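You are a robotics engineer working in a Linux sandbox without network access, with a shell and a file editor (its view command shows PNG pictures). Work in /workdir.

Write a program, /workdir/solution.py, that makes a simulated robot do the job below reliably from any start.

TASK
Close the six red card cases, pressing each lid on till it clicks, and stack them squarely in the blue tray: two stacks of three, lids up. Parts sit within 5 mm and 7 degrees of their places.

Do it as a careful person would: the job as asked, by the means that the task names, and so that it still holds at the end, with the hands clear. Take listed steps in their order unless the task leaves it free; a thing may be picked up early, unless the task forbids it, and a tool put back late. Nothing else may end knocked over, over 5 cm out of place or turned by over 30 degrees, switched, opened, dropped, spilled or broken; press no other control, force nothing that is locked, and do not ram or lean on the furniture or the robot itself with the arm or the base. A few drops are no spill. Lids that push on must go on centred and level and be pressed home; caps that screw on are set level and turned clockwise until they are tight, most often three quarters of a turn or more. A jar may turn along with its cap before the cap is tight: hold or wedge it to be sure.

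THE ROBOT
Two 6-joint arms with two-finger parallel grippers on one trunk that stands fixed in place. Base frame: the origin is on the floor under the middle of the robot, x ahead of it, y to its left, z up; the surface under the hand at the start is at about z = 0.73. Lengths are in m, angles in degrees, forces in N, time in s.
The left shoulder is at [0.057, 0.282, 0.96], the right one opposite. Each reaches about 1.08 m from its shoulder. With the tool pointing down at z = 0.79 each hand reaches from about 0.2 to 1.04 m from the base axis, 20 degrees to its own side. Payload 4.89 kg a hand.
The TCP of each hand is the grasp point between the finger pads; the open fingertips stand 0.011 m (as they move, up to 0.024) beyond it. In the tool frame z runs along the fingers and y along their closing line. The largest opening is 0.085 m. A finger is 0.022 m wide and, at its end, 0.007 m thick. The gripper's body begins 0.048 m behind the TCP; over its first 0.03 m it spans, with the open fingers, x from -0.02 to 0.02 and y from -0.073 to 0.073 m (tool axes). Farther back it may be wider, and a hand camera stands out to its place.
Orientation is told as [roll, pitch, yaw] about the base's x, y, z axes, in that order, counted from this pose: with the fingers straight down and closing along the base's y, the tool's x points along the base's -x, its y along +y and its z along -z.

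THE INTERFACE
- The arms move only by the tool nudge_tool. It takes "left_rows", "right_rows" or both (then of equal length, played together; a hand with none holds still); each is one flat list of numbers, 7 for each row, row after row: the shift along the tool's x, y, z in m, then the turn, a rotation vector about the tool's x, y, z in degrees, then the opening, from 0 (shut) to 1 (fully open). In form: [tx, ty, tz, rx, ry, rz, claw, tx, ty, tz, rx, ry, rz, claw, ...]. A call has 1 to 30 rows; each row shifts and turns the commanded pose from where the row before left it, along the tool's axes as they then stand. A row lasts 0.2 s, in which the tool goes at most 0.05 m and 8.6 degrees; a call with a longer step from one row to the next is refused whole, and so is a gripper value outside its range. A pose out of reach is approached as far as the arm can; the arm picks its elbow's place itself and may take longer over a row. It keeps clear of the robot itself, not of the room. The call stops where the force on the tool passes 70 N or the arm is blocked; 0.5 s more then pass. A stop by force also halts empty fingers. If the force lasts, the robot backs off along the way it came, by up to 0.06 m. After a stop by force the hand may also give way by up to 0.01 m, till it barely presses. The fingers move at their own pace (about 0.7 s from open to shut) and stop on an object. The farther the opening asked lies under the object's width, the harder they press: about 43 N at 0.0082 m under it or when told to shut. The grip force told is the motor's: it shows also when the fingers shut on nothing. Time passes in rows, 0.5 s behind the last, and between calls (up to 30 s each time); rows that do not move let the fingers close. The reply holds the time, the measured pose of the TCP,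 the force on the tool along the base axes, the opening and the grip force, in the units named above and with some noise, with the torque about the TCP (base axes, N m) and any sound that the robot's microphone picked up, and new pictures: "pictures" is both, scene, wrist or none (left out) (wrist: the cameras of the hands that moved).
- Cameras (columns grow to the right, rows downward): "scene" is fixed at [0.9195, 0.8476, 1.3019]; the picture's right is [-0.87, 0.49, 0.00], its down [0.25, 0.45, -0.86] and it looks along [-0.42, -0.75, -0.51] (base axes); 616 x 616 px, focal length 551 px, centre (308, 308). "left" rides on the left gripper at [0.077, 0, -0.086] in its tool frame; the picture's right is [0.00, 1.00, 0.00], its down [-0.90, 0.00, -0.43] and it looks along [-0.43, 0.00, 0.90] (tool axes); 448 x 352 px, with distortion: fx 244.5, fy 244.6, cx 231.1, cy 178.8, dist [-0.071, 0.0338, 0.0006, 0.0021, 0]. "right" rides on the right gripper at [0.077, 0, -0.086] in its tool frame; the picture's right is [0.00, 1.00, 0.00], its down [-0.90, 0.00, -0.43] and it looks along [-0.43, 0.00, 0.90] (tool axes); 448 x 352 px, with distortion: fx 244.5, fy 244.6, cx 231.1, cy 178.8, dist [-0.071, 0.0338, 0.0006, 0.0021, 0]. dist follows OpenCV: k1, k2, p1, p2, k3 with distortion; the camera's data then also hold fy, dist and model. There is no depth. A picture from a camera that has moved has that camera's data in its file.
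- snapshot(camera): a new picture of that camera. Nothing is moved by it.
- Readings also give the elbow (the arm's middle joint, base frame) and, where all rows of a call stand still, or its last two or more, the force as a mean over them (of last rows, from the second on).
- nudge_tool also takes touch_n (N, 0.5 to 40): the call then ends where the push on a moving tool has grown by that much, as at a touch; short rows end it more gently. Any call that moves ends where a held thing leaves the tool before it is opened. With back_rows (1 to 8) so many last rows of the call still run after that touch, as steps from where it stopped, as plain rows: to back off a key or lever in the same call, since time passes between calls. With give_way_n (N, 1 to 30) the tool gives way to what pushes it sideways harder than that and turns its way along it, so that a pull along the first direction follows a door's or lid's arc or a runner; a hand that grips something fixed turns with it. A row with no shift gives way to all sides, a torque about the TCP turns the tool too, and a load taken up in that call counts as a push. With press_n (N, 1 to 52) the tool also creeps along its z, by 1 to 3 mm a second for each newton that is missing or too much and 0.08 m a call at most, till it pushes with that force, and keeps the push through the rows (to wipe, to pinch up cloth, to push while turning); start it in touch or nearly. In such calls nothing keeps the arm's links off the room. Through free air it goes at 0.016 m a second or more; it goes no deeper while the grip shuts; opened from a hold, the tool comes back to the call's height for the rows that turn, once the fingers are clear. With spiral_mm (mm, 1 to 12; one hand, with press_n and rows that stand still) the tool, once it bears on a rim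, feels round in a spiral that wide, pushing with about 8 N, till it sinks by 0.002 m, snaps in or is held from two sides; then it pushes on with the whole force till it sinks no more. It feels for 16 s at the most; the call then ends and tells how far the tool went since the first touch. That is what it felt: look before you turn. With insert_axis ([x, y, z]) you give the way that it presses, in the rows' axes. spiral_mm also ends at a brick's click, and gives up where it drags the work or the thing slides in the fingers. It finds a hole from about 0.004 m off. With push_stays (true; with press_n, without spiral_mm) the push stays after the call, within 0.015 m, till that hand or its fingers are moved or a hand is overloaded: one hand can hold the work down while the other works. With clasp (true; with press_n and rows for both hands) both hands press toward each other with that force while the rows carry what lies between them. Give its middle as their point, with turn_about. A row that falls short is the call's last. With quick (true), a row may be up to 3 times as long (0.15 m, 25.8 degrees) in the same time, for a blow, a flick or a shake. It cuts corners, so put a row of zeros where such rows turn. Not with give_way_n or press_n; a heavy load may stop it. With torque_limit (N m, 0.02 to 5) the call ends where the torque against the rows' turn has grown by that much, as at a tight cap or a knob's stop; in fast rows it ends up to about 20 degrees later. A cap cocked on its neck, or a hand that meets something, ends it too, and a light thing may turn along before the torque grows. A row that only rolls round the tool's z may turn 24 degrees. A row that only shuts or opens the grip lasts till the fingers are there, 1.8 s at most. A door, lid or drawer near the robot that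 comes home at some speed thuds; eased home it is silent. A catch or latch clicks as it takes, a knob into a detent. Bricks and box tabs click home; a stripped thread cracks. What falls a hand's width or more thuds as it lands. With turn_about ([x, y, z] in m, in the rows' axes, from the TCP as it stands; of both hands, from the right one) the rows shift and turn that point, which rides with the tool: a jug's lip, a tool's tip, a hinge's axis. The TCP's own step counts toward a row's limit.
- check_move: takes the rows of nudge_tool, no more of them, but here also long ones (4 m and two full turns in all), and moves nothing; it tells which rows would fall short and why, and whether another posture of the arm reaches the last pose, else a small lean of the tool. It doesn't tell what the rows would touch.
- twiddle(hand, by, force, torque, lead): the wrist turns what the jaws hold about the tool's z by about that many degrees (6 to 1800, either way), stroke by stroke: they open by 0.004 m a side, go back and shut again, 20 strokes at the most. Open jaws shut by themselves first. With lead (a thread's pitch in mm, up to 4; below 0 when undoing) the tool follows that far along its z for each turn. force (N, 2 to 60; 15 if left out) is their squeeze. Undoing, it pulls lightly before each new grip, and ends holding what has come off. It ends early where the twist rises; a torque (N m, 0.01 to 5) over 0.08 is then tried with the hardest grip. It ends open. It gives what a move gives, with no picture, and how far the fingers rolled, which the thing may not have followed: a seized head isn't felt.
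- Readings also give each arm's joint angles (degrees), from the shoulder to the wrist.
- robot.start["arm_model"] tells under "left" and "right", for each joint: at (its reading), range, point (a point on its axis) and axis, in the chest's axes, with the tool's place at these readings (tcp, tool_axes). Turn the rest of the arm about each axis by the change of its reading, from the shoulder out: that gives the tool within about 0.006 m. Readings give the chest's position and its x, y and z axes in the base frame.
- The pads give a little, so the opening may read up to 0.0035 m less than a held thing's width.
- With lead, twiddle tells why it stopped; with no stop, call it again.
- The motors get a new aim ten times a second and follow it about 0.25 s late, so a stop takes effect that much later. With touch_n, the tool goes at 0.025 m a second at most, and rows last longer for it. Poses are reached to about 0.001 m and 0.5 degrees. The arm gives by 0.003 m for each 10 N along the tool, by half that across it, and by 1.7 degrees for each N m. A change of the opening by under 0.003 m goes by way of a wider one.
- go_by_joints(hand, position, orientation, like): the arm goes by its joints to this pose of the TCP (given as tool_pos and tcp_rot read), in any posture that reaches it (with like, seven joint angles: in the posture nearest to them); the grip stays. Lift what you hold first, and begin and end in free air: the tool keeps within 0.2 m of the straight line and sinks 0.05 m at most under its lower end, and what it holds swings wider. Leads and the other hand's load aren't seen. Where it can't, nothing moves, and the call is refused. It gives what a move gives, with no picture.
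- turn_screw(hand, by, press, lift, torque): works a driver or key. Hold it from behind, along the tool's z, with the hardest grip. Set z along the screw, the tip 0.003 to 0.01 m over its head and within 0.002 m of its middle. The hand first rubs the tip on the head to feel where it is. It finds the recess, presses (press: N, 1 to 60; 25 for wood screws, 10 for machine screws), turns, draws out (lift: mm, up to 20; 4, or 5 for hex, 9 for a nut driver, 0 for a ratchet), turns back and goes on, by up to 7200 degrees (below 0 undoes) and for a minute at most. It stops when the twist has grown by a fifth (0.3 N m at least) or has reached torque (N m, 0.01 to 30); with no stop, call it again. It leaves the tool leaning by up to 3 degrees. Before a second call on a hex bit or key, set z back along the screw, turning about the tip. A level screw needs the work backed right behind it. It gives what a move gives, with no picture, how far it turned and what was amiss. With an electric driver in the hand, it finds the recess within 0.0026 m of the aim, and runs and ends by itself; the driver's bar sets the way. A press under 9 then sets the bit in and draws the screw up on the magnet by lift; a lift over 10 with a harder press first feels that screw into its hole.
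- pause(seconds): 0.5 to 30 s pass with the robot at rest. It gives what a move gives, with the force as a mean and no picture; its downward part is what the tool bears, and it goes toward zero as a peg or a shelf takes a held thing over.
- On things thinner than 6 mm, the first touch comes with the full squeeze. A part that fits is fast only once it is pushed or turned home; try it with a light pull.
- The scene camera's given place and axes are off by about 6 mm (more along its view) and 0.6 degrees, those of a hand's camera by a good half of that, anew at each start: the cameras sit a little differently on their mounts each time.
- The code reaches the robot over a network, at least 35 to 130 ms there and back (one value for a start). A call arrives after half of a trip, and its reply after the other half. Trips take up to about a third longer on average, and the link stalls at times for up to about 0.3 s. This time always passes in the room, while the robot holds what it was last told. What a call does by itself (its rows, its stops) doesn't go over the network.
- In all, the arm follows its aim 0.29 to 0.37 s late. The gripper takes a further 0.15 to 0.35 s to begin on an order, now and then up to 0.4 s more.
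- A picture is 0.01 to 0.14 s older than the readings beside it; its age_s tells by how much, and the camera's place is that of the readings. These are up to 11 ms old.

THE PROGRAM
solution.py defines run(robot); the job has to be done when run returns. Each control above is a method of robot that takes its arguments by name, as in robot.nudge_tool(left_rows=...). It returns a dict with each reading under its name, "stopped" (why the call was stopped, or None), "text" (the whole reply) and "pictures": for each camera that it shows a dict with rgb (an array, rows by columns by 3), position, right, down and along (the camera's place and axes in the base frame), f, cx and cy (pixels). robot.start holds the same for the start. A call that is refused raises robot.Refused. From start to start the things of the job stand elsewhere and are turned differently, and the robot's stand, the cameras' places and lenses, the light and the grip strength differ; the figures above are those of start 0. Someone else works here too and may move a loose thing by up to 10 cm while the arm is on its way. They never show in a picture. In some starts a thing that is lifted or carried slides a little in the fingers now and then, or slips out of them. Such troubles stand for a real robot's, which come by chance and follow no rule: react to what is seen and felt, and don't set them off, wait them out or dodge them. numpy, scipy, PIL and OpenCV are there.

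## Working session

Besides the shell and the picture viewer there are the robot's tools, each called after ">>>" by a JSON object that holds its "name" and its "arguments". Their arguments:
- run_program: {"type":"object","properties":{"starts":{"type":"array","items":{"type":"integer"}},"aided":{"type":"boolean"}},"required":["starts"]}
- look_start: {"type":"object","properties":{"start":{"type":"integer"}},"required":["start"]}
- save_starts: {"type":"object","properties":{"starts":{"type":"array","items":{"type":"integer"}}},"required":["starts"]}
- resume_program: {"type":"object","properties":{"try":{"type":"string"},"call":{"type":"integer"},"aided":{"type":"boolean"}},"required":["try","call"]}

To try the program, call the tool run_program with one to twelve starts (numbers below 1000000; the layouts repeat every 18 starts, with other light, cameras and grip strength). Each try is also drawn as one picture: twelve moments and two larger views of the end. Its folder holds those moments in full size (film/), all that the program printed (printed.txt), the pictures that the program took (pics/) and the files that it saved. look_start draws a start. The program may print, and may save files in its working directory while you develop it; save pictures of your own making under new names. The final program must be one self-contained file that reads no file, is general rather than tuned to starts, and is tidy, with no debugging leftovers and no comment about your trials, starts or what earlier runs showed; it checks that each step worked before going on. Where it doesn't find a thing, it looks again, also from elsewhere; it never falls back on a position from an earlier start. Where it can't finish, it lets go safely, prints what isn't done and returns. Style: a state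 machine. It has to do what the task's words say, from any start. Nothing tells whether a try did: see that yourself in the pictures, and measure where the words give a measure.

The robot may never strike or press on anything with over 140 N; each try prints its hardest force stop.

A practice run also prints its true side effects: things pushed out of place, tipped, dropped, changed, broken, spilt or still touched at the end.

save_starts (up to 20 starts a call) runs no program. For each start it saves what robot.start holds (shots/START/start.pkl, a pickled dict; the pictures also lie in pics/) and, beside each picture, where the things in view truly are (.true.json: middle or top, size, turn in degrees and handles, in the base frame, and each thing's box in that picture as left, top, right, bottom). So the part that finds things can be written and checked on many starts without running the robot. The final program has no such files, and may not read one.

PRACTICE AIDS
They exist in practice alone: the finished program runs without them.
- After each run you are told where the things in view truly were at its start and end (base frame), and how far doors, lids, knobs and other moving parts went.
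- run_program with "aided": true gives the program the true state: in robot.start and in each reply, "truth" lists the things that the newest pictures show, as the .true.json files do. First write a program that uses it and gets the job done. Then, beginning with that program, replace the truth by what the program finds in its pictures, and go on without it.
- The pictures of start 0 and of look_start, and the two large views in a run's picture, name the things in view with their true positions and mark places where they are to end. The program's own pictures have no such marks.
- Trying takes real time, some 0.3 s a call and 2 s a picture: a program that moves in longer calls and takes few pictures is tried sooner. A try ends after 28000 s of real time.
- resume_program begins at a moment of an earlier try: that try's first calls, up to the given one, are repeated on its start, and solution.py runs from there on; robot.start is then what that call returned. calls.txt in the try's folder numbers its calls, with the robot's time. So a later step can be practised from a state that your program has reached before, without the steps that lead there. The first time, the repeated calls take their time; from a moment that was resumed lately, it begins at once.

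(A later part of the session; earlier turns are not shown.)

```bash
cd /workdir && cat src/e_vision.py
```

```text
# ------------------------------------------------------------------------------ vision

# Where the open fingers and the gripper's body may be in a hand camera's picture.
GRIPPER = np.array([(0, 352), (0, 290), (70, 258), (110, 206), (168, 206), (168, 268), (140, 334),
                    (325, 334), (300, 268), (300, 206), (356, 206), (400, 262), (448, 280), (448, 352)])


def balanced(rgb):
    """The picture without its colour cast, judged by what is nearly grey in it."""
    pixels = rgb[::4, ::4].reshape(-1, 3)
    top = pixels.max(axis=1)
    grey = pixels[(top - pixels.min(axis=1) < 0.14 * top) & (top > 60) & (top < 235)]
    if len(grey) < 100:
        return rgb
    return np.float32(rgb / np.median(grey / grey.mean(axis=1, keepdims=True), axis=0))


class Picture:
    """A hand camera's picture, rid of its distortion and split into the colours that matter."""

    def __init__(self, shot, arm):
        self.arm = arm
        self.lens = np.array([[shot["f"], 0, shot["cx"] - 0.5],
                              [0, shot.get("fy", shot["f"]), shot["cy"] - 0.5], [0, 0, 1]])
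        u, _, v = np.linalg.svd(np.column_stack([shot["right"], shot["down"], shot["along"]]))
        self.given = shift(*shot["position"])
        self.given[:3, :3] = u @ v
        rgb = cv2.undistort(np.asarray(shot["rgb"], np.float32), self.lens, np.asarray(shot.get("dist", [0.0] * 5)))
        self.clear = np.zeros(rgb.shape[:2], np.float32)
        self.clear[3:-3, 3:-3] = 1
        cv2.fillPoly(self.clear, [GRIPPER], 0)
        self.rgb = balanced(cv2.GaussianBlur(rgb, (0, 0), 0.6))
        self.glare = np.float32(rgb[..., 0] > 245)
        red, green, blue = cv2.split(self.rgb)
        redness = red - np.maximum(green, blue) - 2.5 * np.maximum(green - blue - 2, 0)
        self.mask = {"red": np.float32(redness > 8 + 0.02 * red),
                     "blue": np.float32((blue - red > 6 + 0.14 * blue) & (blue > green))}

    @property
    def pose(self):
        return self.given @ self.arm.mount

    def project(self, points):
        local = apply(inverse(self.pose), points) @ self.lens.T
        return local[..., :2] / np.maximum(local[..., 2:], 1e-3)

    @staticmethod
    def sample(layer, pixels):
        flat = np.float32(pixels).reshape(-1, pixels.shape[-2], 2)
        values = cv2.remap(layer, flat, None, cv2.INTER_LINEAR)
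        return values.reshape(pixels.shape[:-1] + layer.shape[2:])

    def without(self, things):
        """The picture with the places that these things cover marked as saying nothing."""
        picture = copy.copy(self)
        picture.clear = self.clear.copy()
        for thing in things:
            if apply(inverse(self.pose), thing.corners())[:, 2].min() > 0.01:
                hull = cv2.convexHull(np.int32(self.project(thing.corners())))
                cv2.fillConvexPoly(picture.clear, hull, 0)
                cv2.polylines(picture.clear, [hull], True, 0, 3)
        return picture

    def outline(self, thing):
        """Points on the thing's silhouette, in its own frame, and the way each side runs."""
        eye = apply(inverse(thing.pose), self.pose[:3, 3])
        inset, height = np.array(thing.kind.profile).T
        points, runs = [], []
        for axis, sign in itertools.product((0, 1), (-1, 1)):
            out = thing.kind.half[axis] - inset
            if height[0] > 0 and sign * eye[axis] > out[0]:
                continue
            edge = np.argmax((out - sign * eye[axis]) / np.maximum(eye[2] - height, 1e-3))
            reach = thing.kind.half[1 - axis] - 0.009
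            side = np.zeros((40, 3))
            side[:, axis], side[:, 2] = sign * out[edge], height[edge]
            side[:, 1 - axis] = np.linspace(-reach, reach, len(side))
            points.append(side)
            runs.append(np.tile(np.eye(3)[1 - axis] * sign * (1 - 2 * axis), (len(side), 1)))
        return np.vstack(points), np.vstack(runs)

    def edges(self, thing, reach):
        """Looks for the thing's silhouette within reach of where its pose puts it."""
        points, runs = self.outline(thing)
        pixels = self.project(apply(thing.pose, points))
        along = self.project(apply(thing.pose, points + 0.001 * runs)) - pixels
        normals = along[:, ::-1] * [-1, 1] / np.maximum(np.linalg.norm(along, axis=1), 1e-9)[:, None]
        scale = self.lens[0, 0] / np.linalg.norm(thing.pose[:3, 3] - self.pose[:3, 3])
        count = int(2 * max(2.5, reach * scale))

        def across(layer, steps):
            return self.sample(layer, pixels[:, None] + steps[..., None] * normals[:, None])

        steps = np.arange(-count - 2, count + 6) / 2
        inside = across(self.mask[thing.kind.colour], steps[None]) > 0.5
        border = inside[:, :-7] & inside[:, 2:-5] & ~inside[:, 3:-4] & ~inside[:, 7:]
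        nearness = border / (1 + np.abs(steps[2:-5] - 0.5))
        steps = steps[2 + nearness.argmax(axis=1), None] + np.arange(-7, 6) / 2
        colours = across(self.rgb, steps)
        contrast = np.linalg.norm(colours - colours[:, -1:], axis=2)
        drop = contrast[:, :-2] - contrast[:, 2:]
        before, middle, after = drop[:, :-2], drop[:, 1:-1], drop[:, 2:]
        peaks = middle * ((middle >= before) & (middle >= after)) * np.exp(-(np.arange(-4, 5) / 3.5) ** 2)
        best = np.arange(len(points)), peaks.argmax(axis=1)
        bend = np.minimum((before - 2 * middle + after)[best], -1e-6)
        offset = steps[:, 2:-2][best] + (before - after)[best] / bend / 4
        visible = across(self.clear, steps[:, [0, -1]]).min(axis=1) > 0.9
        found = border.any(axis=1) & (peaks[best] > 2) & visible
        places = np.sum(pixels * normals, axis=1) + offset
        return Edges(self, thing, points[found], normals[found], places[found], int(visible.sum()),
                     tolerance=max(1.3, 0.0009 * scale))


@dataclass
class Edges:
    """Silhouette points found in one picture: each fixes one pixel coordinate along its normal."""
    picture: Picture
    thing: Thing
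    points: np.ndarray
    normals: np.ndarray
    places: np.ndarray
    expected: int
    tolerance: float

    def misfit(self):
        """The misses in pixels, and how they change with the thing's pose and the camera's mount."""
        relative = inverse(self.picture.pose) @ self.thing.pose
        local = apply(relative, self.points)
        pixels = self.picture.project(apply(self.thing.pose, self.points))
        across = self.normals * np.diag(self.picture.lens)[:2] / local[:, 2:]
        slope = np.column_stack([across, -np.sum(across * local[:, :2], axis=1) / local[:, 2]])
        own = slope @ relative[:3, :3]
        return (np.sum(pixels * self.normals, axis=1) - self.places,
                np.hstack([own, np.cross(self.points, own)]), -np.hstack([slope, np.cross(local, slope)]))


def spread(level, vertical, tilt, yaw):
    """How far a pose may be off, as the six standard deviations of its shift and turn."""
    return np.array([level, level, vertical, *np.radians([tilt, tilt, yaw])])


def difference(pose, prior):
    error = inverse(prior) @ pose
    return np.concatenate([error[:3, 3], rotvec(error)])


def fit(things, pictures, spreads, reaches, arms=()):
    """Moves the things (and the arms' camera mounts) till their silhouettes match the pictures.

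    Returns for each thing the share of its visible silhouette that matches in the end."""
    priors = [thing.pose for thing in things] + [np.eye(4)] * len(arms)
    weights = np.concatenate(list(spreads) + [spread(0.003, 0.004, 0.4, 0.4)] * len(arms)) ** -2.0
    slot = {owner: np.arange(6) + 6 * i for i, owner in enumerate([*things, *arms])}
    for reach in reaches:
        found = [picture.edges(thing, reach) for thing in things for picture in pictures]
        for softness in (reach * 500 + 0.5, reach * 200 + 0.5, 0.7):
            poses = [thing.pose for thing in things] + [arm.mount for arm in arms]
            matrix = np.diag(weights)
            vector = weights * np.concatenate([difference(*pair) for pair in zip(poses, priors)])
            for edges in found:
                if len(edges.points) < 8:
                    continue
                miss, slopes, by_mount = edges.misfit()
                index = slot[edges.thing]
                if edges.picture.arm in arms:
                    slopes, index = np.hstack([slopes, by_mount]), np.concatenate([index, slot[edges.picture.arm]])
                weighted = slopes.T / (1 + (miss / softness) ** 2) / 2.0 ** 2
                matrix[np.ix_(index, index)] += weighted @ slopes
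                vector[index] += weighted @ miss
            steps = -np.linalg.solve(matrix, vector).reshape(-1, 6)
            moves = [shift(*step[:3]) @ spin(step[3:]) for step in steps]
            for thing, move in zip(things, moves):
                thing.pose = thing.pose @ move
            for arm, move in zip(arms, moves[len(things):]):
                arm.mount = arm.mount @ move
    return [match([edges for edges in found if edges.thing is thing]) for thing in things]


def match(found):
    hits = sum(np.sum(np.abs(edges.misfit()[0]) < edges.tolerance) for edges in found)
    return hits / max(40, sum(edges.expected for edges in found))


def lay(thing, pictures, reach):
    """Fits a loose part: flat on the board, unless it clearly lies in some other way."""
    reaches = (reach, 0.005, 0.003)
    flat = Thing(thing.kind, flat_pose(*thing.pose[:2, 3], BOARD_Z, yaw_of(thing.pose)))
    flat_match, = fit([flat], pictures, [spread(reach, 0.0001, 0.02, 6)], reaches)
    free_match, = fit([thing], pictures, [spread(reach, 0.008, 6, 6)], reaches)
    nearly_flat = tilt_of(thing.pose) < 2.5 and abs(thing.pose[2, 3] - BOARD_Z) < 0.004
    if nearly_flat or flat_match > 0.9 * free_match:
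        thing.pose = flat.pose
    return max(flat_match, free_match)


def wall_shade(thing, pictures, walls):
    """How much darker than the floor before them these inner walls look, as a log ratio.

    A wall is given by the axis that it crosses and its place on that axis."""
    shades, weights = [0.0], [1e-6]
    for picture, (axis, place) in itertools.product(pictures, walls):
        eye = apply(inverse(thing.pose), picture.pose[:3, 3])
        slope = (place - eye[axis]) / (eye[2] - HEIGHT)
        behind = -0.6 if abs(place) < HALF[axis] - 0.01 else 0.0
        if abs(slope) < 0.1 or not behind < slope * np.sign(place) < 1.3:
            continue
        points = np.zeros((2, 12, 3))
        points[..., 1 - axis] = np.linspace(-0.023, 0.023, 12)
        points[..., axis] = [[place], [place - math.copysign(0.0055, slope)]]
        points[..., 2] = [[0.012], [0.002]]
        pixels = picture.project(apply(thing.pose, points))
        visible = picture.sample(picture.clear, pixels).min(axis=0) > 0.9
        light = np.log(picture.sample(picture.rgb, pixels).mean(axis=2) + 3)
        if visible.sum() > 5:
            shades.append(np.median((light[0] - light[1])[visible]))
            weights.append(min(abs(slope), 0.6) ** 2 / (eye @ eye))
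    return np.average(shades, weights=weights)


def openness(thing, pictures):
    """Well above 0 for a part that shows dark inner walls, about 0 for one with a top."""
    return -wall_shade(thing, pictures, [(axis, sign * (HALF[axis] - 0.004)) for axis in (0, 1) for sign in (-1, 1)])


def classify(thing, pictures):
    """A base has a wall across it; an upturned lid is open but has none."""
    divided = -min(wall_shade(thing, pictures, [(0, sign * DIVIDER)]) for sign in (-1, 1))
    if openness(thing, pictures) < 0.36:
        return LID
    return BASE if divided > 0.36 else UPTURNED


def find_rectangles(pictures, kind, centre, size, limit):
    """Lays the pictures on the board and picks out up to limit rectangles of this kind's colour."""
    cell = 0.004
    xs, ys = (np.arange(-size / 2, size / 2, cell) + middle for middle in centre)
    grid = np.dstack([*np.meshgrid(xs, ys), np.full((len(ys), len(xs)), BOARD_Z + kind.height * 0.6)])
    colour, seen = np.zeros(grid.shape[:2]), np.zeros(grid.shape[:2])
    for picture in pictures:
        pixels = picture.project(grid)
        sight = grid - picture.pose[:3, 3]
        weight = picture.sample(picture.clear, pixels) * (sight[..., 2] ** 2 / np.sum(sight ** 2, axis=2)) ** 2
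        mask = filled(picture.mask[kind.colour])
        weight *= 1 - picture.sample(picture.glare * (1 - mask), pixels)
        colour += weight * picture.sample(mask, pixels)
        seen += weight
    evidence = np.float32((2 * colour - seen) / (seen + 0.02))
    span = np.arange(-int(kind.half[0] * 1.4 / cell), int(kind.half[0] * 1.4 / cell) + 1) * cell
    dx, dy = np.meshgrid(span, span)
    yaws = np.arange(0, 180, 5)
    stencils = []
    for yaw in np.radians(yaws):
        beyond = np.maximum(np.abs(dx * np.cos(yaw) + dy * np.sin(yaw)) - kind.half[0],
                            np.abs(dy * np.cos(yaw) - dx * np.sin(yaw)) - kind.half[1])
        inside, ring = beyond < 0, (beyond > 0.003) & (beyond < 0.012)
        stencils.append(np.float32(0.7 * inside / inside.sum() - 0.3 * ring / ring.sum()))
    scores = np.array([cv2.filter2D(evidence, -1, s, borderType=cv2.BORDER_CONSTANT) for s in stencils])
    things = []
    while len(things) < limit and scores.max() > 0.45:
        which, row, column = np.unravel_index(scores.argmax(), scores.shape)
        things.append(Thing(kind, flat_pose(xs[column], ys[row], BOARD_Z, yaws[which])))
        local = np.abs(apply(inverse(things[-1].pose), grid)[..., :2])
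        scores[:, np.all(local < kind.half + 0.6 * kind.half[1], axis=2)] = -1
    return things


def filled(mask):
    """The mask with the holes that glare leaves in it closed."""
    contours, _ = cv2.findContours(np.uint8(mask), cv2.RETR_EXTERNAL, cv2.CHAIN_APPROX_SIMPLE)
    return cv2.drawContours(mask.copy(), contours, -1, 1, cv2.FILLED)
```

```bash
cd /workdir && cat src/f_plan.py
```

```text
# ---------------------------------------------------------------------------- planning

HOVER = 0.047                       # how far above its grasp a hand waits and looks
LID_ON = CASE_HEIGHT - HEIGHT       # a closed lid's underside above its base's
TURN_OVER = shift(z=HEIGHT) @ turn("y", 180)


class State(Enum):
    FIND_TRAY = auto()
    SURVEY = auto()
    PLAN = auto()
    PICK = auto()
    HAND_OVER = auto()
    CLOSE = auto()
    MOVE = auto()
    STACK = auto()
    RECOVER = auto()
    FINISH = auto()


def tip_depth(opening):
    """How far the fingertips stand beyond the TCP."""
    return 0.0235 - 0.0125 * (opening / MAX_OPENING) ** 3


def gripper_points(opening):
    """Points on the gripper and its camera, in the tool's frame."""
    tip, inner = tip_depth(min(opening, 0.08)), opening / 2
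    return np.vstack([
        lattice((-0.011, 0, 0.011), (-inner - 0.0075, -inner, inner, inner + 0.0075), np.linspace(tip - 0.036, tip, 7)),
        lattice((-0.014, 0.014), (-inner - 0.018, inner + 0.018), [-0.031]),
        lattice((-0.02, 0.02), np.linspace(-0.073, 0.073, 7), (-0.045, -0.07)),
        lattice((-0.042, 0.042), (-0.042, 0, 0.042), (-0.093, -0.13, -0.17)),
        lattice([0.062], (-0.016, 0.016), [-0.093]), lattice([0.091], (-0.016, 0.016), [-0.079]),
        lattice([0.101], (-0.016, 0.016), [-0.1])])


@dataclass(eq=False)
class Grasp:
    pose: np.ndarray        # of the tool, in the part's frame
    opening: float          # of the fingers on their way there
    width: float            # of what they close on
    cost: float

    def __post_init__(self):
        self.points = gripper_points(self.opening)


def make_grasp(spot, tilt, lowest, width, cost):
    """A grasp at this spot of a part, leaning by tilt, with the fingertips this far above its foot."""
    lean = math.radians(abs(tilt))
    height = lowest + tip_depth(width) * math.cos(lean) + 0.011 * math.sin(lean)
    return Grasp(spot @ shift(z=height) @ turn("y", tilt) @ DOWN, min(MAX_OPENING, width + 0.016), width, cost)


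def span_grasps(lowest, offsets, tilts):
    """Grasps across a part's width."""
    return [make_grasp(turn("z", end) @ shift(offset), tilt, lowest, 2 * HALF[1],
                       abs(tilt) / 15 + (tilt < -20) + abs(offset) / 0.02)
            for end, offset, tilt in itertools.product((0, 180), offsets, tilts)]


def wall_grasps():
    """Grasps on one wall of an open part."""
    return [make_grasp(turn("z", side) @ shift(HALF[side % 180 // 90] - 0.0028) @ turn("z", way), tilt, 0.007, 0.002,
                       8 + abs(tilt) / 15)
            for side, way, tilt in itertools.product((0, 90, 180, 270), (-90, 90), (0, 25, 45))]


OFFSETS, TILTS = (0, -0.02, 0.02, -0.038, 0.038), (0, -15, 15, -28, 28, 42)
LEVEL_GRASPS = span_grasps(0.007, [0], [0])
GIVING_GRASPS = span_grasps(0.003, [0.038], (42, 32))
STACKING_GRASPS = span_grasps(0.0125, OFFSETS[:3], TILTS[:5])
MOVING_GRASPS = span_grasps(0.005, OFFSETS, TILTS)
WALL_GRASPS = wall_grasps()


@dataclass
class Errand:
    """Which arm takes which part how, and the state that deals with it once it is lifted."""
    cost: float
    arm: Arm
    part: Thing
    grasp: Grasp
    then: State
    goal: object = None


def cheapest(options):
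    return min(options, key=lambda option: option[0], default=None)


def effort(arm, start, goal):
    """About how many seconds a move takes."""
    first, last = arm.joints(start), arm.joints(goal)
    swing = 0.0 if first is None else np.abs(last - first).max()
    return swing / 90 + apart(start, goal) / 0.2 + max(0.0, 40 - last[2]) / 15


def view_pose(arm, target, distance, heading):
    """A tool pose whose camera has the target in the free upper half of its picture."""
    outward = np.asarray(target[:2]) - arm.root[:2]
    axis = np.array([outward[1], -outward[0], 0]) / np.linalg.norm(outward)
    for lean in range(0, 56, 6):
        pose = (shift(*target) @ spin(math.radians(lean) * axis) @ turn("z", heading) @ shift(z=distance)
                @ DOWN @ turn("y", 11) @ shift(-0.077, 0, 0.086))
        angles = arm.joints(pose)
        if angles is not None and angles[2] > 25:
            return pose
    return None


class Planner:
    """Chooses what to do next from what the arms can reach and the fingers have room for."""

    def __init__(self, robot, world):
        self.robot, self.world = robot, world
        self.failures = []      # errands that went wrong cost more the next time
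        self.chance = np.random.default_rng(0)

    def fits(self, arm, tool, grasp, but, elbow=15):
        for pose in (tool, raised(tool, HOVER + 0.02)):
            angles = arm.joints(pose)
            if angles is None or angles[2] < elbow:
                return False
        return not self.world.blocked(apply(tool, grasp.points), 0.0015, but).any()

    def pickups(self, part, grasps):
        """The ways to take a part: (cost, arm, grasp, tool pose)."""
        for arm, grasp in itertools.product(self.robot.arms, grasps):
            tool = part.pose @ grasp.pose
            if self.fits(arm, tool, grasp, part):
                failed = sum(1 + 3 * (errand.arm is arm) + 3 * (errand.grasp is grasp)
                             for errand in self.failures if apart(errand.part.pose, part.pose) < 0.02)
                yield grasp.cost + effort(arm, arm.aim, tool) / 2 + failed, arm, grasp, tool

    def is_seat(self, base):
        """Whether a base lies firmly enough to have a lid pressed on."""
        return base.lies_flat and self.world.overhang(base.corners()).max() < 0.014

    def seats(self, arm, grasp, start):
        """The bases that this arm can put its lid on: (cost, base, the lid's turn on it)."""
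        for base, end in itertools.product(filter(self.is_seat, self.world.of(BASE)), (0, 180)):
            tool = base.pose @ flat_pose(0, 0, LID_ON, end) @ grasp.pose
            if self.fits(arm, tool, grasp, base, elbow=25):
                yield effort(arm, start, tool) - 6 * arm.side * base.pose[1, 3], base, end

    def pockets(self, arm, grasp, start):
        """The pockets that this arm can put its case in: (cost, pocket, the case's turn in it)."""
        heights = [len(stack) for stack in self.world.stacks]
        for pocket, end in itertools.product((0, 1), (0, 180)):
            tool = self.world.place(pocket, heights[pocket]) @ turn("z", end) @ grasp.pose
            if heights[pocket] == min(heights) < STACK_HEIGHT and self.fits(arm, tool, grasp, None):
                yield effort(arm, start, tool), pocket, end

    def landings(self, arm, grasp, start, spots, but=None):
        """Those of the spots where this arm can set its part down: (cost, the part's pose)."""
        for spot, end in itertools.product(spots, (0, 180)):
            pose = spot @ turn("z", end)
            if self.fits(arm, pose @ grasp.pose, grasp, but):
                yield effort(arm, start, pose @ grasp.pose), pose

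    def meeting(self, giver, grasp):
        """Where an upturned lid can change hands: (cost, the giver's pose, the taker's grasp)."""
        taker, options = self.robot.other(giver), []
        middle = self.world.board[:2, 3]
        for back, heading, roll, taking in itertools.product((0.04, 0.1, 0.16), range(-45, 46, 15),
                                                             (55, 65, 75), LEVEL_GRASPS):
            giving = (flat_pose(middle[0] - back, middle[1] + 0.02 * giver.side, 0.9, heading - 90 * giver.side)
                      @ turn("y", -roll) @ DOWN)
            tool = giving @ inverse(grasp.pose) @ TURN_OVER @ taking.pose
            angles = [giver.joints(giving), taker.joints(tool), taker.joints(tool @ shift(z=-0.09))]
            if all(q is not None and q[2] > 25 and abs(q[5]) < 160 for q in angles):
                strain = max(abs(q[4] - 90) for q in angles) + max(tilt_of(giving), tilt_of(tool))
                options.append((strain / 10 + back * 20 + (tool[2, 0] < 0), giving, taking))
        return cheapest(options)

    def closing_errands(self):
        for lid in self.world.of(LID):
            for cost, arm, grasp, tool in self.pickups(lid, LEVEL_GRASPS):
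                if seat := cheapest(self.seats(arm, grasp, tool)):
                    yield Errand(cost + seat[0], arm, lid, grasp, State.CLOSE)
        for lid in self.world.of(UPTURNED):
            for cost, arm, grasp, _ in self.pickups(lid, GIVING_GRASPS):
                taker = self.robot.other(arm)
                if any(self.seats(taker, LEVEL_GRASPS[0], taker.aim)) or any(
                        self.landings(taker, LEVEL_GRASPS[0], taker.aim, self.world.free_spots(lid), lid)):
                    yield Errand(cost - 20, arm, lid, grasp, State.HAND_OVER)

    def stacking_errands(self):
        for case in self.world.of(CASE):
            for cost, arm, grasp, tool in self.pickups(case, STACKING_GRASPS):
                if pocket := cheapest(self.pockets(arm, grasp, tool)):
                    yield Errand(cost + pocket[0], arm, case, grasp, State.STACK)

    def served(self, part, pose):
        """How many arms could do this part's next step if it lay at this pose."""
        if part.kind is BASE and not self.is_seat(Thing(BASE, pose)):
            return 0
        grasps = GIVING_GRASPS if part.kind is UPTURNED else LEVEL_GRASPS
        return sum(any(self.fits(arm, pose @ grasp.pose, grasp, part, elbow=30) for grasp in grasps)
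                   for arm in self.robot.arms)

    def moving_errands(self, waiting):
        """Brings a waiting part to where more arms can serve it, else makes room by another."""
        for part in self.world.parts:
            grasps = MOVING_GRASPS + (WALL_GRASPS if part.kind in (BASE, UPTURNED) else [])
            pickups = sorted(self.pickups(part, grasps), key=lambda pickup: pickup[0])
            spots = self.world.free_spots(part)
            spots = [spot for spot in spots[self.chance.permutation(len(spots))] if apart(spot, part.pose) > 0.03]
            if part in waiting:
                now = self.served(part, part.pose)
                ranked = [(self.served(part, spot), spot) for spot in spots[:150]]
                choices = [(30 * now - 10 * count, [spot for value, spot in ranked if value == count])
                           for count in (2, 1) if count > now]
            else:
                choices = []
            crowding = min((apart(part.pose, other.pose) for other in waiting if other is not part), default=1)
            choices.append((100 + 100 * crowding + self.chance.uniform(0, 20), spots[:20]))
            for (extra, goals), arm in itertools.product(choices, self.robot.arms):
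                for cost, _, grasp, tool in [pickup for pickup in pickups if pickup[1] is arm][:6]:
                    if landing := cheapest(self.landings(arm, grasp, tool, goals[:40], part)):
                        yield Errand(extra + cost + landing[0], arm, part, grasp, State.MOVE, landing[1])
                        break

    def next_errand(self):
        """All cases are closed before the first is stacked."""
        waiting = self.world.of(BASE, LID, UPTURNED)
        direct = self.closing_errands() if waiting else self.stacking_errands()
        for errands in (direct, self.moving_errands(waiting or self.world.of(CASE))):
            if errand := min(errands, key=lambda errand: errand.cost, default=None):
                return errand
        return None
```

```bash
cd /workdir && cat src/g_job.py
```

```text
# ----------------------------------------------------------------------------- the job

MAX_STEPS, MAX_TROUBLES = 260, 5
GOOD_MATCH = 0.55
TOUCH = 3.0                         # N
# Looks of the left and right hand: (along the board, across it, distance, heading).
SURVEY_LOOKS = (((0.31, 0.0, 0.37, 0), (0.12, -0.08, 0.37, 0)),
                ((0.12, -0.08, 0.37, 0), (0.31, 0.0, 0.37, 0)),
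                ((0.13, -0.02, 0.27, 80), (0.36, -0.02, 0.27, 80)),
                ((0.36, -0.02, 0.27, -80), (0.13, -0.02, 0.27, -80)))


class Trouble(Exception):
    """Something is not as it was expected to be."""


@dataclass
class Load:
    """A part in a hand.  The grasp's pose follows what the hand's camera sees."""
    part: Thing
    grasp: Grasp

    @property
    def camera_end(self):
        """The end of the part that the hand's camera is over: 1 or -1."""
        return math.copysign(1, self.grasp.pose[0, 0])


class Job:
    """The state machine: each state is a method that does one step and returns the next state."""

    def __init__(self, link):
        self.link = link
        self.robot = Robot(link)
        self.world = self.planner = self.errand = None
        self.loads = {}
        self.calibrated = self.surveyed = False
        self.troubles = 0

    def run(self):
        state = State.FIND_TRAY
        for _ in range(MAX_STEPS):
            if state is State.FINISH or self.troubles > MAX_TROUBLES:
                break
            try:
                state = getattr(self, state.name.lower())()
            except (Trouble, self.link.Refused) as trouble:
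                print(f"{state.name}: {trouble}")
                self.troubles += 1
                state = State.RECOVER
        self.finish()

    # ------------------------------------------------------------------------ moving

    def play(self, paths, **options):
        """Plays paths that should run freely.  Returns whether they ended at a touch."""
        if any(path is None for path in paths.values()):
            raise Trouble("out of reach")
        finished = self.robot.play(paths, **options)
        for arm, load in list(self.loads.items()):
            if arm.opening < load.grasp.width - 0.012 or self.robot.lost(arm):
                del self.loads[arm]
                raise Trouble(f"the {load.part.kind.name} slipped out of the {arm.name} hand")
            load.part.pose = arm.pose @ inverse(load.grasp.pose)
        if not finished and not self.robot.touched():
            raise Trouble(self.robot.reply["stopped"])
        return not finished

    def go(self, arm, *stops, **options):
        return self.play({arm: arm.route(*stops)}, **options)

    def feel(self, arm, goal, touch=TOUCH):
        """Moves slowly toward the goal.  Returns whether the hand met something on the way."""
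        return self.play({arm: arm.route(goal, step=0.005)}, touch_n=touch)

    def grip(self, arm, opening):
        arm.claw = opening / MAX_OPENING
        self.play({arm: [arm.aim]}, rest=0)

    def way(self, arm, goal):
        """The lowest path to the goal on which the hand and its load clear everything."""
        points = gripper_points(MAX_OPENING)
        if arm in self.loads:
            load = self.loads[arm]
            body = lattice(np.linspace(-HALF[0], HALF[0], 6), np.linspace(-HALF[1], HALF[1], 4), (0, HEIGHT))
            points = np.vstack([load.grasp.points, apply(inverse(load.grasp.pose), body)])
        for level in min(arm.aim[2, 3], goal[2, 3]) + np.arange(0, 0.25, 0.015):
            first, last = (raised(pose, max(0.0, level - pose[2, 3])) for pose in (arm.aim, goal))
            middle = arm.line(first, last)
            if middle and not self.world.blocked(np.array([apply(pose, points) for pose in middle]), 0.011).any():
                rise = arm.line(arm.aim, first) + [first] if first[2, 3] > arm.aim[2, 3] else []
                return rise + middle + ([last] + arm.line(last, goal) if last[2, 3] > goal[2, 3] else [])
        return None

    def travel(self, arm, goal):
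        self.play({arm: self.way(arm, goal)})

    def park(self, *arms):
        paths = {}
        for arm in arms:
            rest = flat_pose(0.45, 0.42 * arm.side, 1.0, 0) @ DOWN
            if np.linalg.norm(arm.aim[:3, 3] - rest[:3, 3]) > 0.02:
                paths[arm] = arm.route(rest) if self.world is None else self.way(arm, rest)
        if paths:
            self.play(paths, rest=0)

    def approach(self, arm, goal, heights):
        """Comes down over the goal in short steps, each correcting where the last one landed."""
        for height in heights:
            if self.feel(arm, raised(goal, height)):
                return False
            arm.aim = arm.pose
        return True

    # ----------------------------------------------------------------------- looking

    def look(self, arm):
        return Picture(self.link.snapshot(camera=arm.name)["pictures"][arm.name], arm)

    def look_with_both(self, poses):
        poses = {arm: pose for arm, pose in zip(self.robot.arms, poses) if pose is not None}
        if poses:
            self.play({arm: arm.route(pose) if self.world is None else self.way(arm, pose)
                       for arm, pose in poses.items()}, rest=2)
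        return [self.look(arm) for arm in poses]

    def look_in_hand(self, arm, picture):
        """Updates where the load sits in the hand.  Its end has to show against something not red."""
        load = self.loads[arm]
        picture = picture.without(self.world.parts + self.world.stacked)
        seen = Thing(load.part.kind, load.part.pose)
        leeway = np.array([0.01, 0.001, 0.004, 0.002, 0.06, 0.003])
        found, = fit([seen], [picture], [leeway], (0.016, 0.006, 0.003, 0.002))
        slide = difference(seen.pose, load.part.pose)
        if found < 0.4:
            raise Trouble(f"the {seen.kind.name} is not where the hand took it")
        if np.all(np.abs(slide[[0, 2, 4]]) < [0.0015, 0.0025, 0.04]):
            seen.pose = load.part.pose
            fit([seen], [picture], [np.array([1e-5, 0.001, 1e-5, 1e-5, 1e-5, 1e-5])], (0.003, 0.002))
        load.part.pose = seen.pose
        load.grasp = Grasp(inverse(seen.pose) @ arm.pose, load.grasp.opening, load.grasp.width, 0)

    def count_stack(self, pocket, pictures):
        """The cases that sit squarely in a pocket, judged by the height of the top one."""
        best, stack = GOOD_MATCH, []
        for level in range(STACK_HEIGHT):
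            top = Thing(STACKED, self.world.place(pocket, level))
            found, = fit([top], pictures, [spread(0.004, 0.0005, 0.1, 3)], (0.008, 0.004, 0.003))
            if found > best:
                best, stack = found, [Thing(STACKED, self.world.place(pocket, below)) for below in range(level)] + [top]
        return stack

    def check_top(self, pocket):
        """Takes a stack's top case for a loose one again if it is not on its place."""
        stack = self.world.stacks[pocket]
        if stack:
            place = self.world.place(pocket, len(stack) - 1)
            if apart(stack[-1].pose, place) > 0.0035 or abs(wrap(yaw_of(stack[-1].pose) - yaw_of(place), 180)) > 3.5:
                self.world.parts.append(Thing(CASE, stack.pop().pose))

    def find_parts(self, pictures):
        """The loose parts in the pictures.  The first time, this also calibrates the cameras."""
        tray = self.world.tray
        parts = find_rectangles(pictures, LID, self.world.board[:2, 3], 1.2, 2 * CASES)
        arms = () if self.calibrated else self.robot.arms
        for reaches in ((0.012, 0.006, 0.003), (0.004, 0.003)):
            firm = [thing is tray or self.world.overhang(thing.corners()).max() < 0.02 for thing in [tray] + parts]
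            fit([tray] + parts, pictures, [spread(0.01, 0.0002, 0.1, 6) if on_board else spread(0.01, 0.006, 4, 6)
                                           for on_board in firm], reaches, arms)
            for part in parts:
                part.kind = classify(part, pictures)
        tray.pose = flat_pose(*tray.pose[:2, 3], BOARD_Z, yaw_of(tray.pose))
        parts = [part for part in parts if lay(part, pictures, 0.008) > 0.3]
        for part in parts:
            part.kind = classify(part, pictures)
        return parts

    # ------------------------------------------------------------------------ states

    def find_tray(self):
        for x, y in ((0.76, 0.0), (0.6, 0.0), (0.9, 0.0), (0.7, 0.2), (0.7, -0.2)):
            pictures = self.look_with_both([view_pose(arm, (x, y + 0.2 * arm.side, BOARD_Z), 0.48, 0)
                                            for arm in self.robot.arms])
            for tray in find_rectangles(pictures, TRAY, (x, y), 1.0, 3):
                found, = fit([tray], pictures, [spread(0.02, 0.0002, 0.1, 6)], (0.015, 0.008, 0.005))
                if found > 0.4:
                    self.world = World(tray)
                    self.planner = Planner(self.robot, self.world)
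                    return State.SURVEY
        print("The tray is nowhere to be seen.")
        return State.FINISH

    def survey(self):
        world, pictures = self.world, []
        aside = 0.03 * np.array([math.sin(2.4 * self.troubles), math.cos(2.4 * self.troubles) - 1])
        for looks in SURVEY_LOOKS:
            pictures += self.look_with_both([
                view_pose(arm, apply(world.board, [aside[0] - arm.side * along, aside[1] / 2 + across, 0.01]),
                          distance, yaw_of(world.board) + 90 + heading)
                for arm, (along, across, distance, heading) in zip(self.robot.arms, looks)])
        world.stacks = tuple(self.count_stack(pocket, pictures) for pocket in (0, 1))
        stacked, closed = world.stacked, world.of(CASE)
        world.parts = self.find_parts([picture.without(stacked) for picture in pictures])
        self.mark_cases(closed, CASES - len(stacked) - len(world.of(BASE)))
        done = len(stacked) + len(world.of(CASE))
        for pocket in (0, 1):
            self.check_top(pocket)
        if not len(world.of(BASE)) == len(world.of(LID, UPTURNED)) == CASES - done:
            raise Trouble("the parts that show do not add up to six cases")
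        self.calibrated = self.surveyed = True
        return State.PLAN

    def mark_cases(self, closed, count):
        """A closed case looks like a lid: the cases are the lids nearest to where cases were."""
        lids = self.world.of(LID)
        if lids and count >= len(self.world.of(LID, UPTURNED)):
            closed = lids
        if lids and closed:
            distances = np.array([[apart(case.pose, lid.pose) for lid in lids] for case in closed])
            for _, index in zip(range(count), linear_sum_assignment(np.sqrt(distances))[1]):
                lids[index].kind = CASE

    def plan(self):
        if not self.world.parts:
            return State.FINISH if self.surveyed else State.SURVEY
        self.errand = self.planner.next_errand()
        if self.errand is None:
            raise Trouble("no part that is left can be taken")
        return State.PICK

    def pick(self):
        arm, part, grasp = self.errand.arm, self.errand.part, self.errand.grasp
        self.surveyed = False
        self.park(self.robot.other(arm))
        arm.claw = 1.0
        self.travel(arm, raised(part.pose @ grasp.pose, HOVER))
        seen = Thing(part.kind, part.pose)
        if lay(seen, [self.look(arm)], 0.012) < GOOD_MATCH:
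            raise Trouble(f"the {part.kind.name} is not where it was")
        part.pose = seen.pose
        tool = part.pose @ grasp.pose
        arm.claw = grasp.opening / MAX_OPENING
        self.go(arm, raised(tool, 0.03), rest=1 if grasp.opening == MAX_OPENING else 4)
        if self.feel(arm, tool) and arm.pose[2, 3] > tool[2, 3] + 0.003:
            raise Trouble("a finger came down on something")
        self.take(arm, part, grasp)
        self.world.parts.remove(part)
        self.go(arm, raised(arm.aim, HOVER), rest=0)
        return self.errand.then

    def take(self, arm, part, grasp):
        """Shuts the fingers, which bring the part's middle between them."""
        self.grip(arm, 0.0)
        if abs(arm.opening - grasp.width) > 0.004:
            raise Trouble(f"the fingers did not close on the {part.kind.name}")
        sunk = difference(arm.pose, part.pose @ grasp.pose)
        held = grasp.pose @ shift(sunk[0], 0, sunk[2]) @ spin([0, sunk[4], 0])
        self.loads[arm] = Load(part, Grasp(held, grasp.opening, grasp.width, 0))

    def release(self, arm):
        load = self.loads.pop(arm)
        self.grip(arm, load.grasp.opening)
        return load.part

    def hand_over(self):
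        giver, taker = self.errand.arm, self.robot.other(self.errand.arm)
        meeting = self.planner.meeting(giver, self.loads[giver].grasp)
        if meeting is None:
            raise Trouble("the hands cannot meet")
        _, giving, grasp = meeting
        self.travel(giver, giving)
        lid = Thing(LID, self.loads[giver].part.pose @ TURN_OVER)
        taker.claw = 1.0
        self.travel(taker, lid.pose @ grasp.pose @ shift(z=-0.09))
        self.go(taker, lid.pose @ grasp.pose @ shift(z=-HOVER), rest=2)
        leeway = np.array([0.01, 0.002, 0.005, 0.01, 0.08, 0.01])
        if fit([lid], [self.look(taker)], [leeway], (0.016, 0.008, 0.004, 0.002))[0] < 0.4:
            raise Trouble("the lid is not where the other hand should hold it")
        tool = lid.pose @ grasp.pose
        self.go(taker, tool @ shift(z=-0.025))
        if self.feel(taker, tool):
            raise Trouble("a finger met the lid")
        self.take(taker, lid, grasp)
        self.release(giver)
        self.go(giver, giver.aim @ shift(z=-0.08), rest=0)
        self.park(giver)
        if any(self.planner.seats(taker, self.loads[taker].grasp, taker.aim)):
            return State.CLOSE
        self.errand.goal = None
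        return State.MOVE

    def close(self):
        (arm, load), = self.loads.items()
        seat = cheapest(self.planner.seats(arm, load.grasp, arm.aim))
        if seat is None:
            raise Trouble("no base is within reach")
        _, base, end = seat
        for _ in range(3):
            self.sight(arm, base, end)
            target = base.pose @ flat_pose(0, 0, LID_ON, end)
            for _ in range(3):
                tool = target @ inverse(load.part.pose) @ arm.pose
                self.go(arm, raised(tool, 0.032))
                if self.approach(arm, tool, (0.0255, 0.022)):
                    self.feel(arm, raised(tool, -0.003))
                if arm.pose[2, 3] < tool[2, 3] + 0.005:
                    return self.press(arm, base, tool)
                target = target @ self.way_off_rim(arm, target)
                self.go(arm, raised(arm.aim, raised(tool, 0.032)[2, 3] - arm.aim[2, 3]), rest=0)
        raise Trouble("the lid does not go on")

    def sight(self, arm, base, end):
        """Looks past the held lid at both ends of the base, and at the lid itself."""
        load, pictures = self.loads[arm], []
        for back in (0.128, 0.028):
            tool = base.pose @ flat_pose(0, 0, HOVER, end) @ shift(-load.camera_end * back) @ load.grasp.pose
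            if arm.joints(tool) is not None:
                self.play({arm: self.way(arm, tool)}, rest=2)
                picture = self.look(arm)
                if back > 0.1:
                    self.look_in_hand(arm, picture)
                pictures.append(picture.without([load.part]))
        seen = Thing(BASE, base.pose)
        if fit([seen], pictures, [spread(0.004, 0.0001, 0.02, 2)], (0.008, 0.004, 0.002))[0] < GOOD_MATCH:
            raise Trouble("the base is not where it was")
        base.pose = seen.pose

    def way_off_rim(self, arm, target):
        """Leans on the rim to feel where the lid rests on it; the lid has to go that way."""
        self.go(arm, raised(arm.aim, -0.0015), rest=0)
        self.play({arm: [arm.aim]}, rest=3)
        lever = np.array([-arm.torque[1], arm.torque[0], 0]) / max(arm.force[2], 1.0)
        contact = apply(inverse(target), arm.pose[:3, 3] + lever)[:2] / HALF
        landed = apply(inverse(target), self.loads[arm].part.pose[:3, 3])[:2]
        return shift(*(landed + 0.0009 * contact / max(0.5, np.linalg.norm(contact))))

    def press(self, arm, base, tool):
        """Presses the lid home, with the hand that holds it or else with shut fingertips."""
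        clicked, start = self.robot.heard("snap"), arm.aim
        for depth in (0.0055, 0.0075):
            if not clicked:
                self.play({arm: arm.route(raised(start, -depth), step=0.0015) + [raised(start, -depth)] * 2})
                clicked = self.robot.heard("snap")
        self.go(arm, raised(arm.aim, arm.pose[2, 3] - arm.aim[2, 3]), rest=0)
        self.release(arm)
        base.kind = CASE
        self.go(arm, raised(tool, HOVER), rest=0)
        if not clicked:
            self.press_on_top(arm, base)
        return State.PLAN

    def press_on_top(self, arm, case):
        self.grip(arm, 0.0)
        for along in (0, -0.035, 0.035):
            tool = (shift(*apply(case.pose, [along, 0, CASE_HEIGHT + tip_depth(0)]))
                    @ turn("z", yaw_of(arm.aim) + 180) @ DOWN)
            self.go(arm, raised(tool, 0.012))
            self.feel(arm, raised(tool, -0.014), touch=25)
            clicked = self.robot.heard("snap")
            self.go(arm, raised(tool, 0.02), rest=0)
            if clicked:
                return
        print("A lid did not click.")

    def set_down(self, arm, pose):
        """Lowers the load till it touches.  Lets go and returns it if that is at this pose."""
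        load = self.loads[arm]
        self.travel(arm, raised(pose @ load.grasp.pose, 0.04))
        tool = pose @ load.grasp.pose
        touched = not self.approach(arm, tool, (0.018,)) or self.feel(arm, raised(tool, -0.006))
        if not touched or arm.pose[2, 3] > tool[2, 3] + 0.005:
            self.go(arm, raised(tool, 0.04), rest=0)
            return None
        part = self.release(arm)
        part.pose = pose
        self.go(arm, raised(arm.aim, HOVER), rest=0)
        return part

    def put_on_board(self, arm, goal=None):
        """Sets the load down at the goal, or on the nearest free spot that takes it."""
        spots = self.world.free_spots()
        for _ in range(4):
            if goal is None:
                nearest = sorted(spots, key=lambda spot: apart(spot, arm.aim))
                landings = self.planner.landings(arm, self.loads[arm].grasp, arm.aim, nearest)
                landing = cheapest(itertools.islice(landings, 30))
                if landing is None:
                    break
                goal = landing[1]
            if part := self.set_down(arm, goal):
                self.world.parts.append(part)
                return
            spots, goal = [spot for spot in spots if apart(spot, goal) > 0.1], None
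        raise Trouble("there is no free spot to set the part down")

    def move(self):
        arm, = self.loads
        self.put_on_board(arm, self.errand.goal)
        return State.PLAN

    def stack(self):
        (arm, load), = self.loads.items()
        choice = cheapest(self.planner.pockets(arm, load.grasp, arm.aim))
        if choice is None:
            raise Trouble("no pocket is within reach")
        _, pocket, end = choice
        stack = self.world.stacks[pocket]
        place = self.world.place(pocket, len(stack)) @ turn("z", end)
        beyond = raised(place @ shift(0.025 * load.camera_end) @ load.grasp.pose, 0.04)
        if arm.joints(beyond) is not None:
            self.travel(arm, beyond)
            self.look_in_hand(arm, self.look(arm))
        case = self.set_down(arm, place)
        if case is None:
            raise Trouble("the case does not come to rest at its place")
        case.kind = STACKED
        stack.append(case)
        view = view_pose(arm, apply(place, [0, 0, CASE_HEIGHT]), 0.2, yaw_of(arm.aim) + 180)
        if view is not None:
            self.travel(arm, view)
        if fit([case], [self.look(arm)], [spread(0.004, 0.0005, 0.1, 3)], (0.008, 0.004, 0.002))[0] < GOOD_MATCH:
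            raise Trouble("the case is not on its stack")
        self.check_top(pocket)
        return State.PLAN

    def recover(self):
        """Frees and empties the hands, so that everything can be looked at afresh."""
        if self.errand is not None:
            self.planner.failures.append(self.errand)
            self.errand = None
        self.empty_hands()
        return State.FIND_TRAY if self.world is None else State.SURVEY

    def empty_hands(self):
        for arm in self.robot.arms:
            if arm not in self.loads:
                if arm.claw < 1:
                    self.grip(arm, min(MAX_OPENING, arm.opening + 0.016))
                if arm.aim[2, 3] < 0.95:
                    self.go(arm, arm.aim @ shift(z=-0.05), rest=0)
                arm.claw = 1.0
        for arm in list(self.loads):
            self.park(self.robot.other(arm))
            self.put_on_board(arm)

    def finish(self):
        try:
            if self.loads:
                self.empty_hands()
            self.park(*self.robot.arms)
        except (Trouble, self.link.Refused) as trouble:
            print(f"FINISH: {trouble}")
        if self.world is None:
            print("Not done: no case is closed or stacked.")
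        elif self.surveyed and not self.world.parts:
            print("Done: six closed cases stand in the tray, in two stacks of three.")
        else:
            stacked = len(self.world.stacked)
            print(f"Not done: {CASES - stacked} cases are not stacked, "
                  f"and {len(self.world.of(BASE))} of them are not closed.")


def run(robot):
    Job(robot).run()
```

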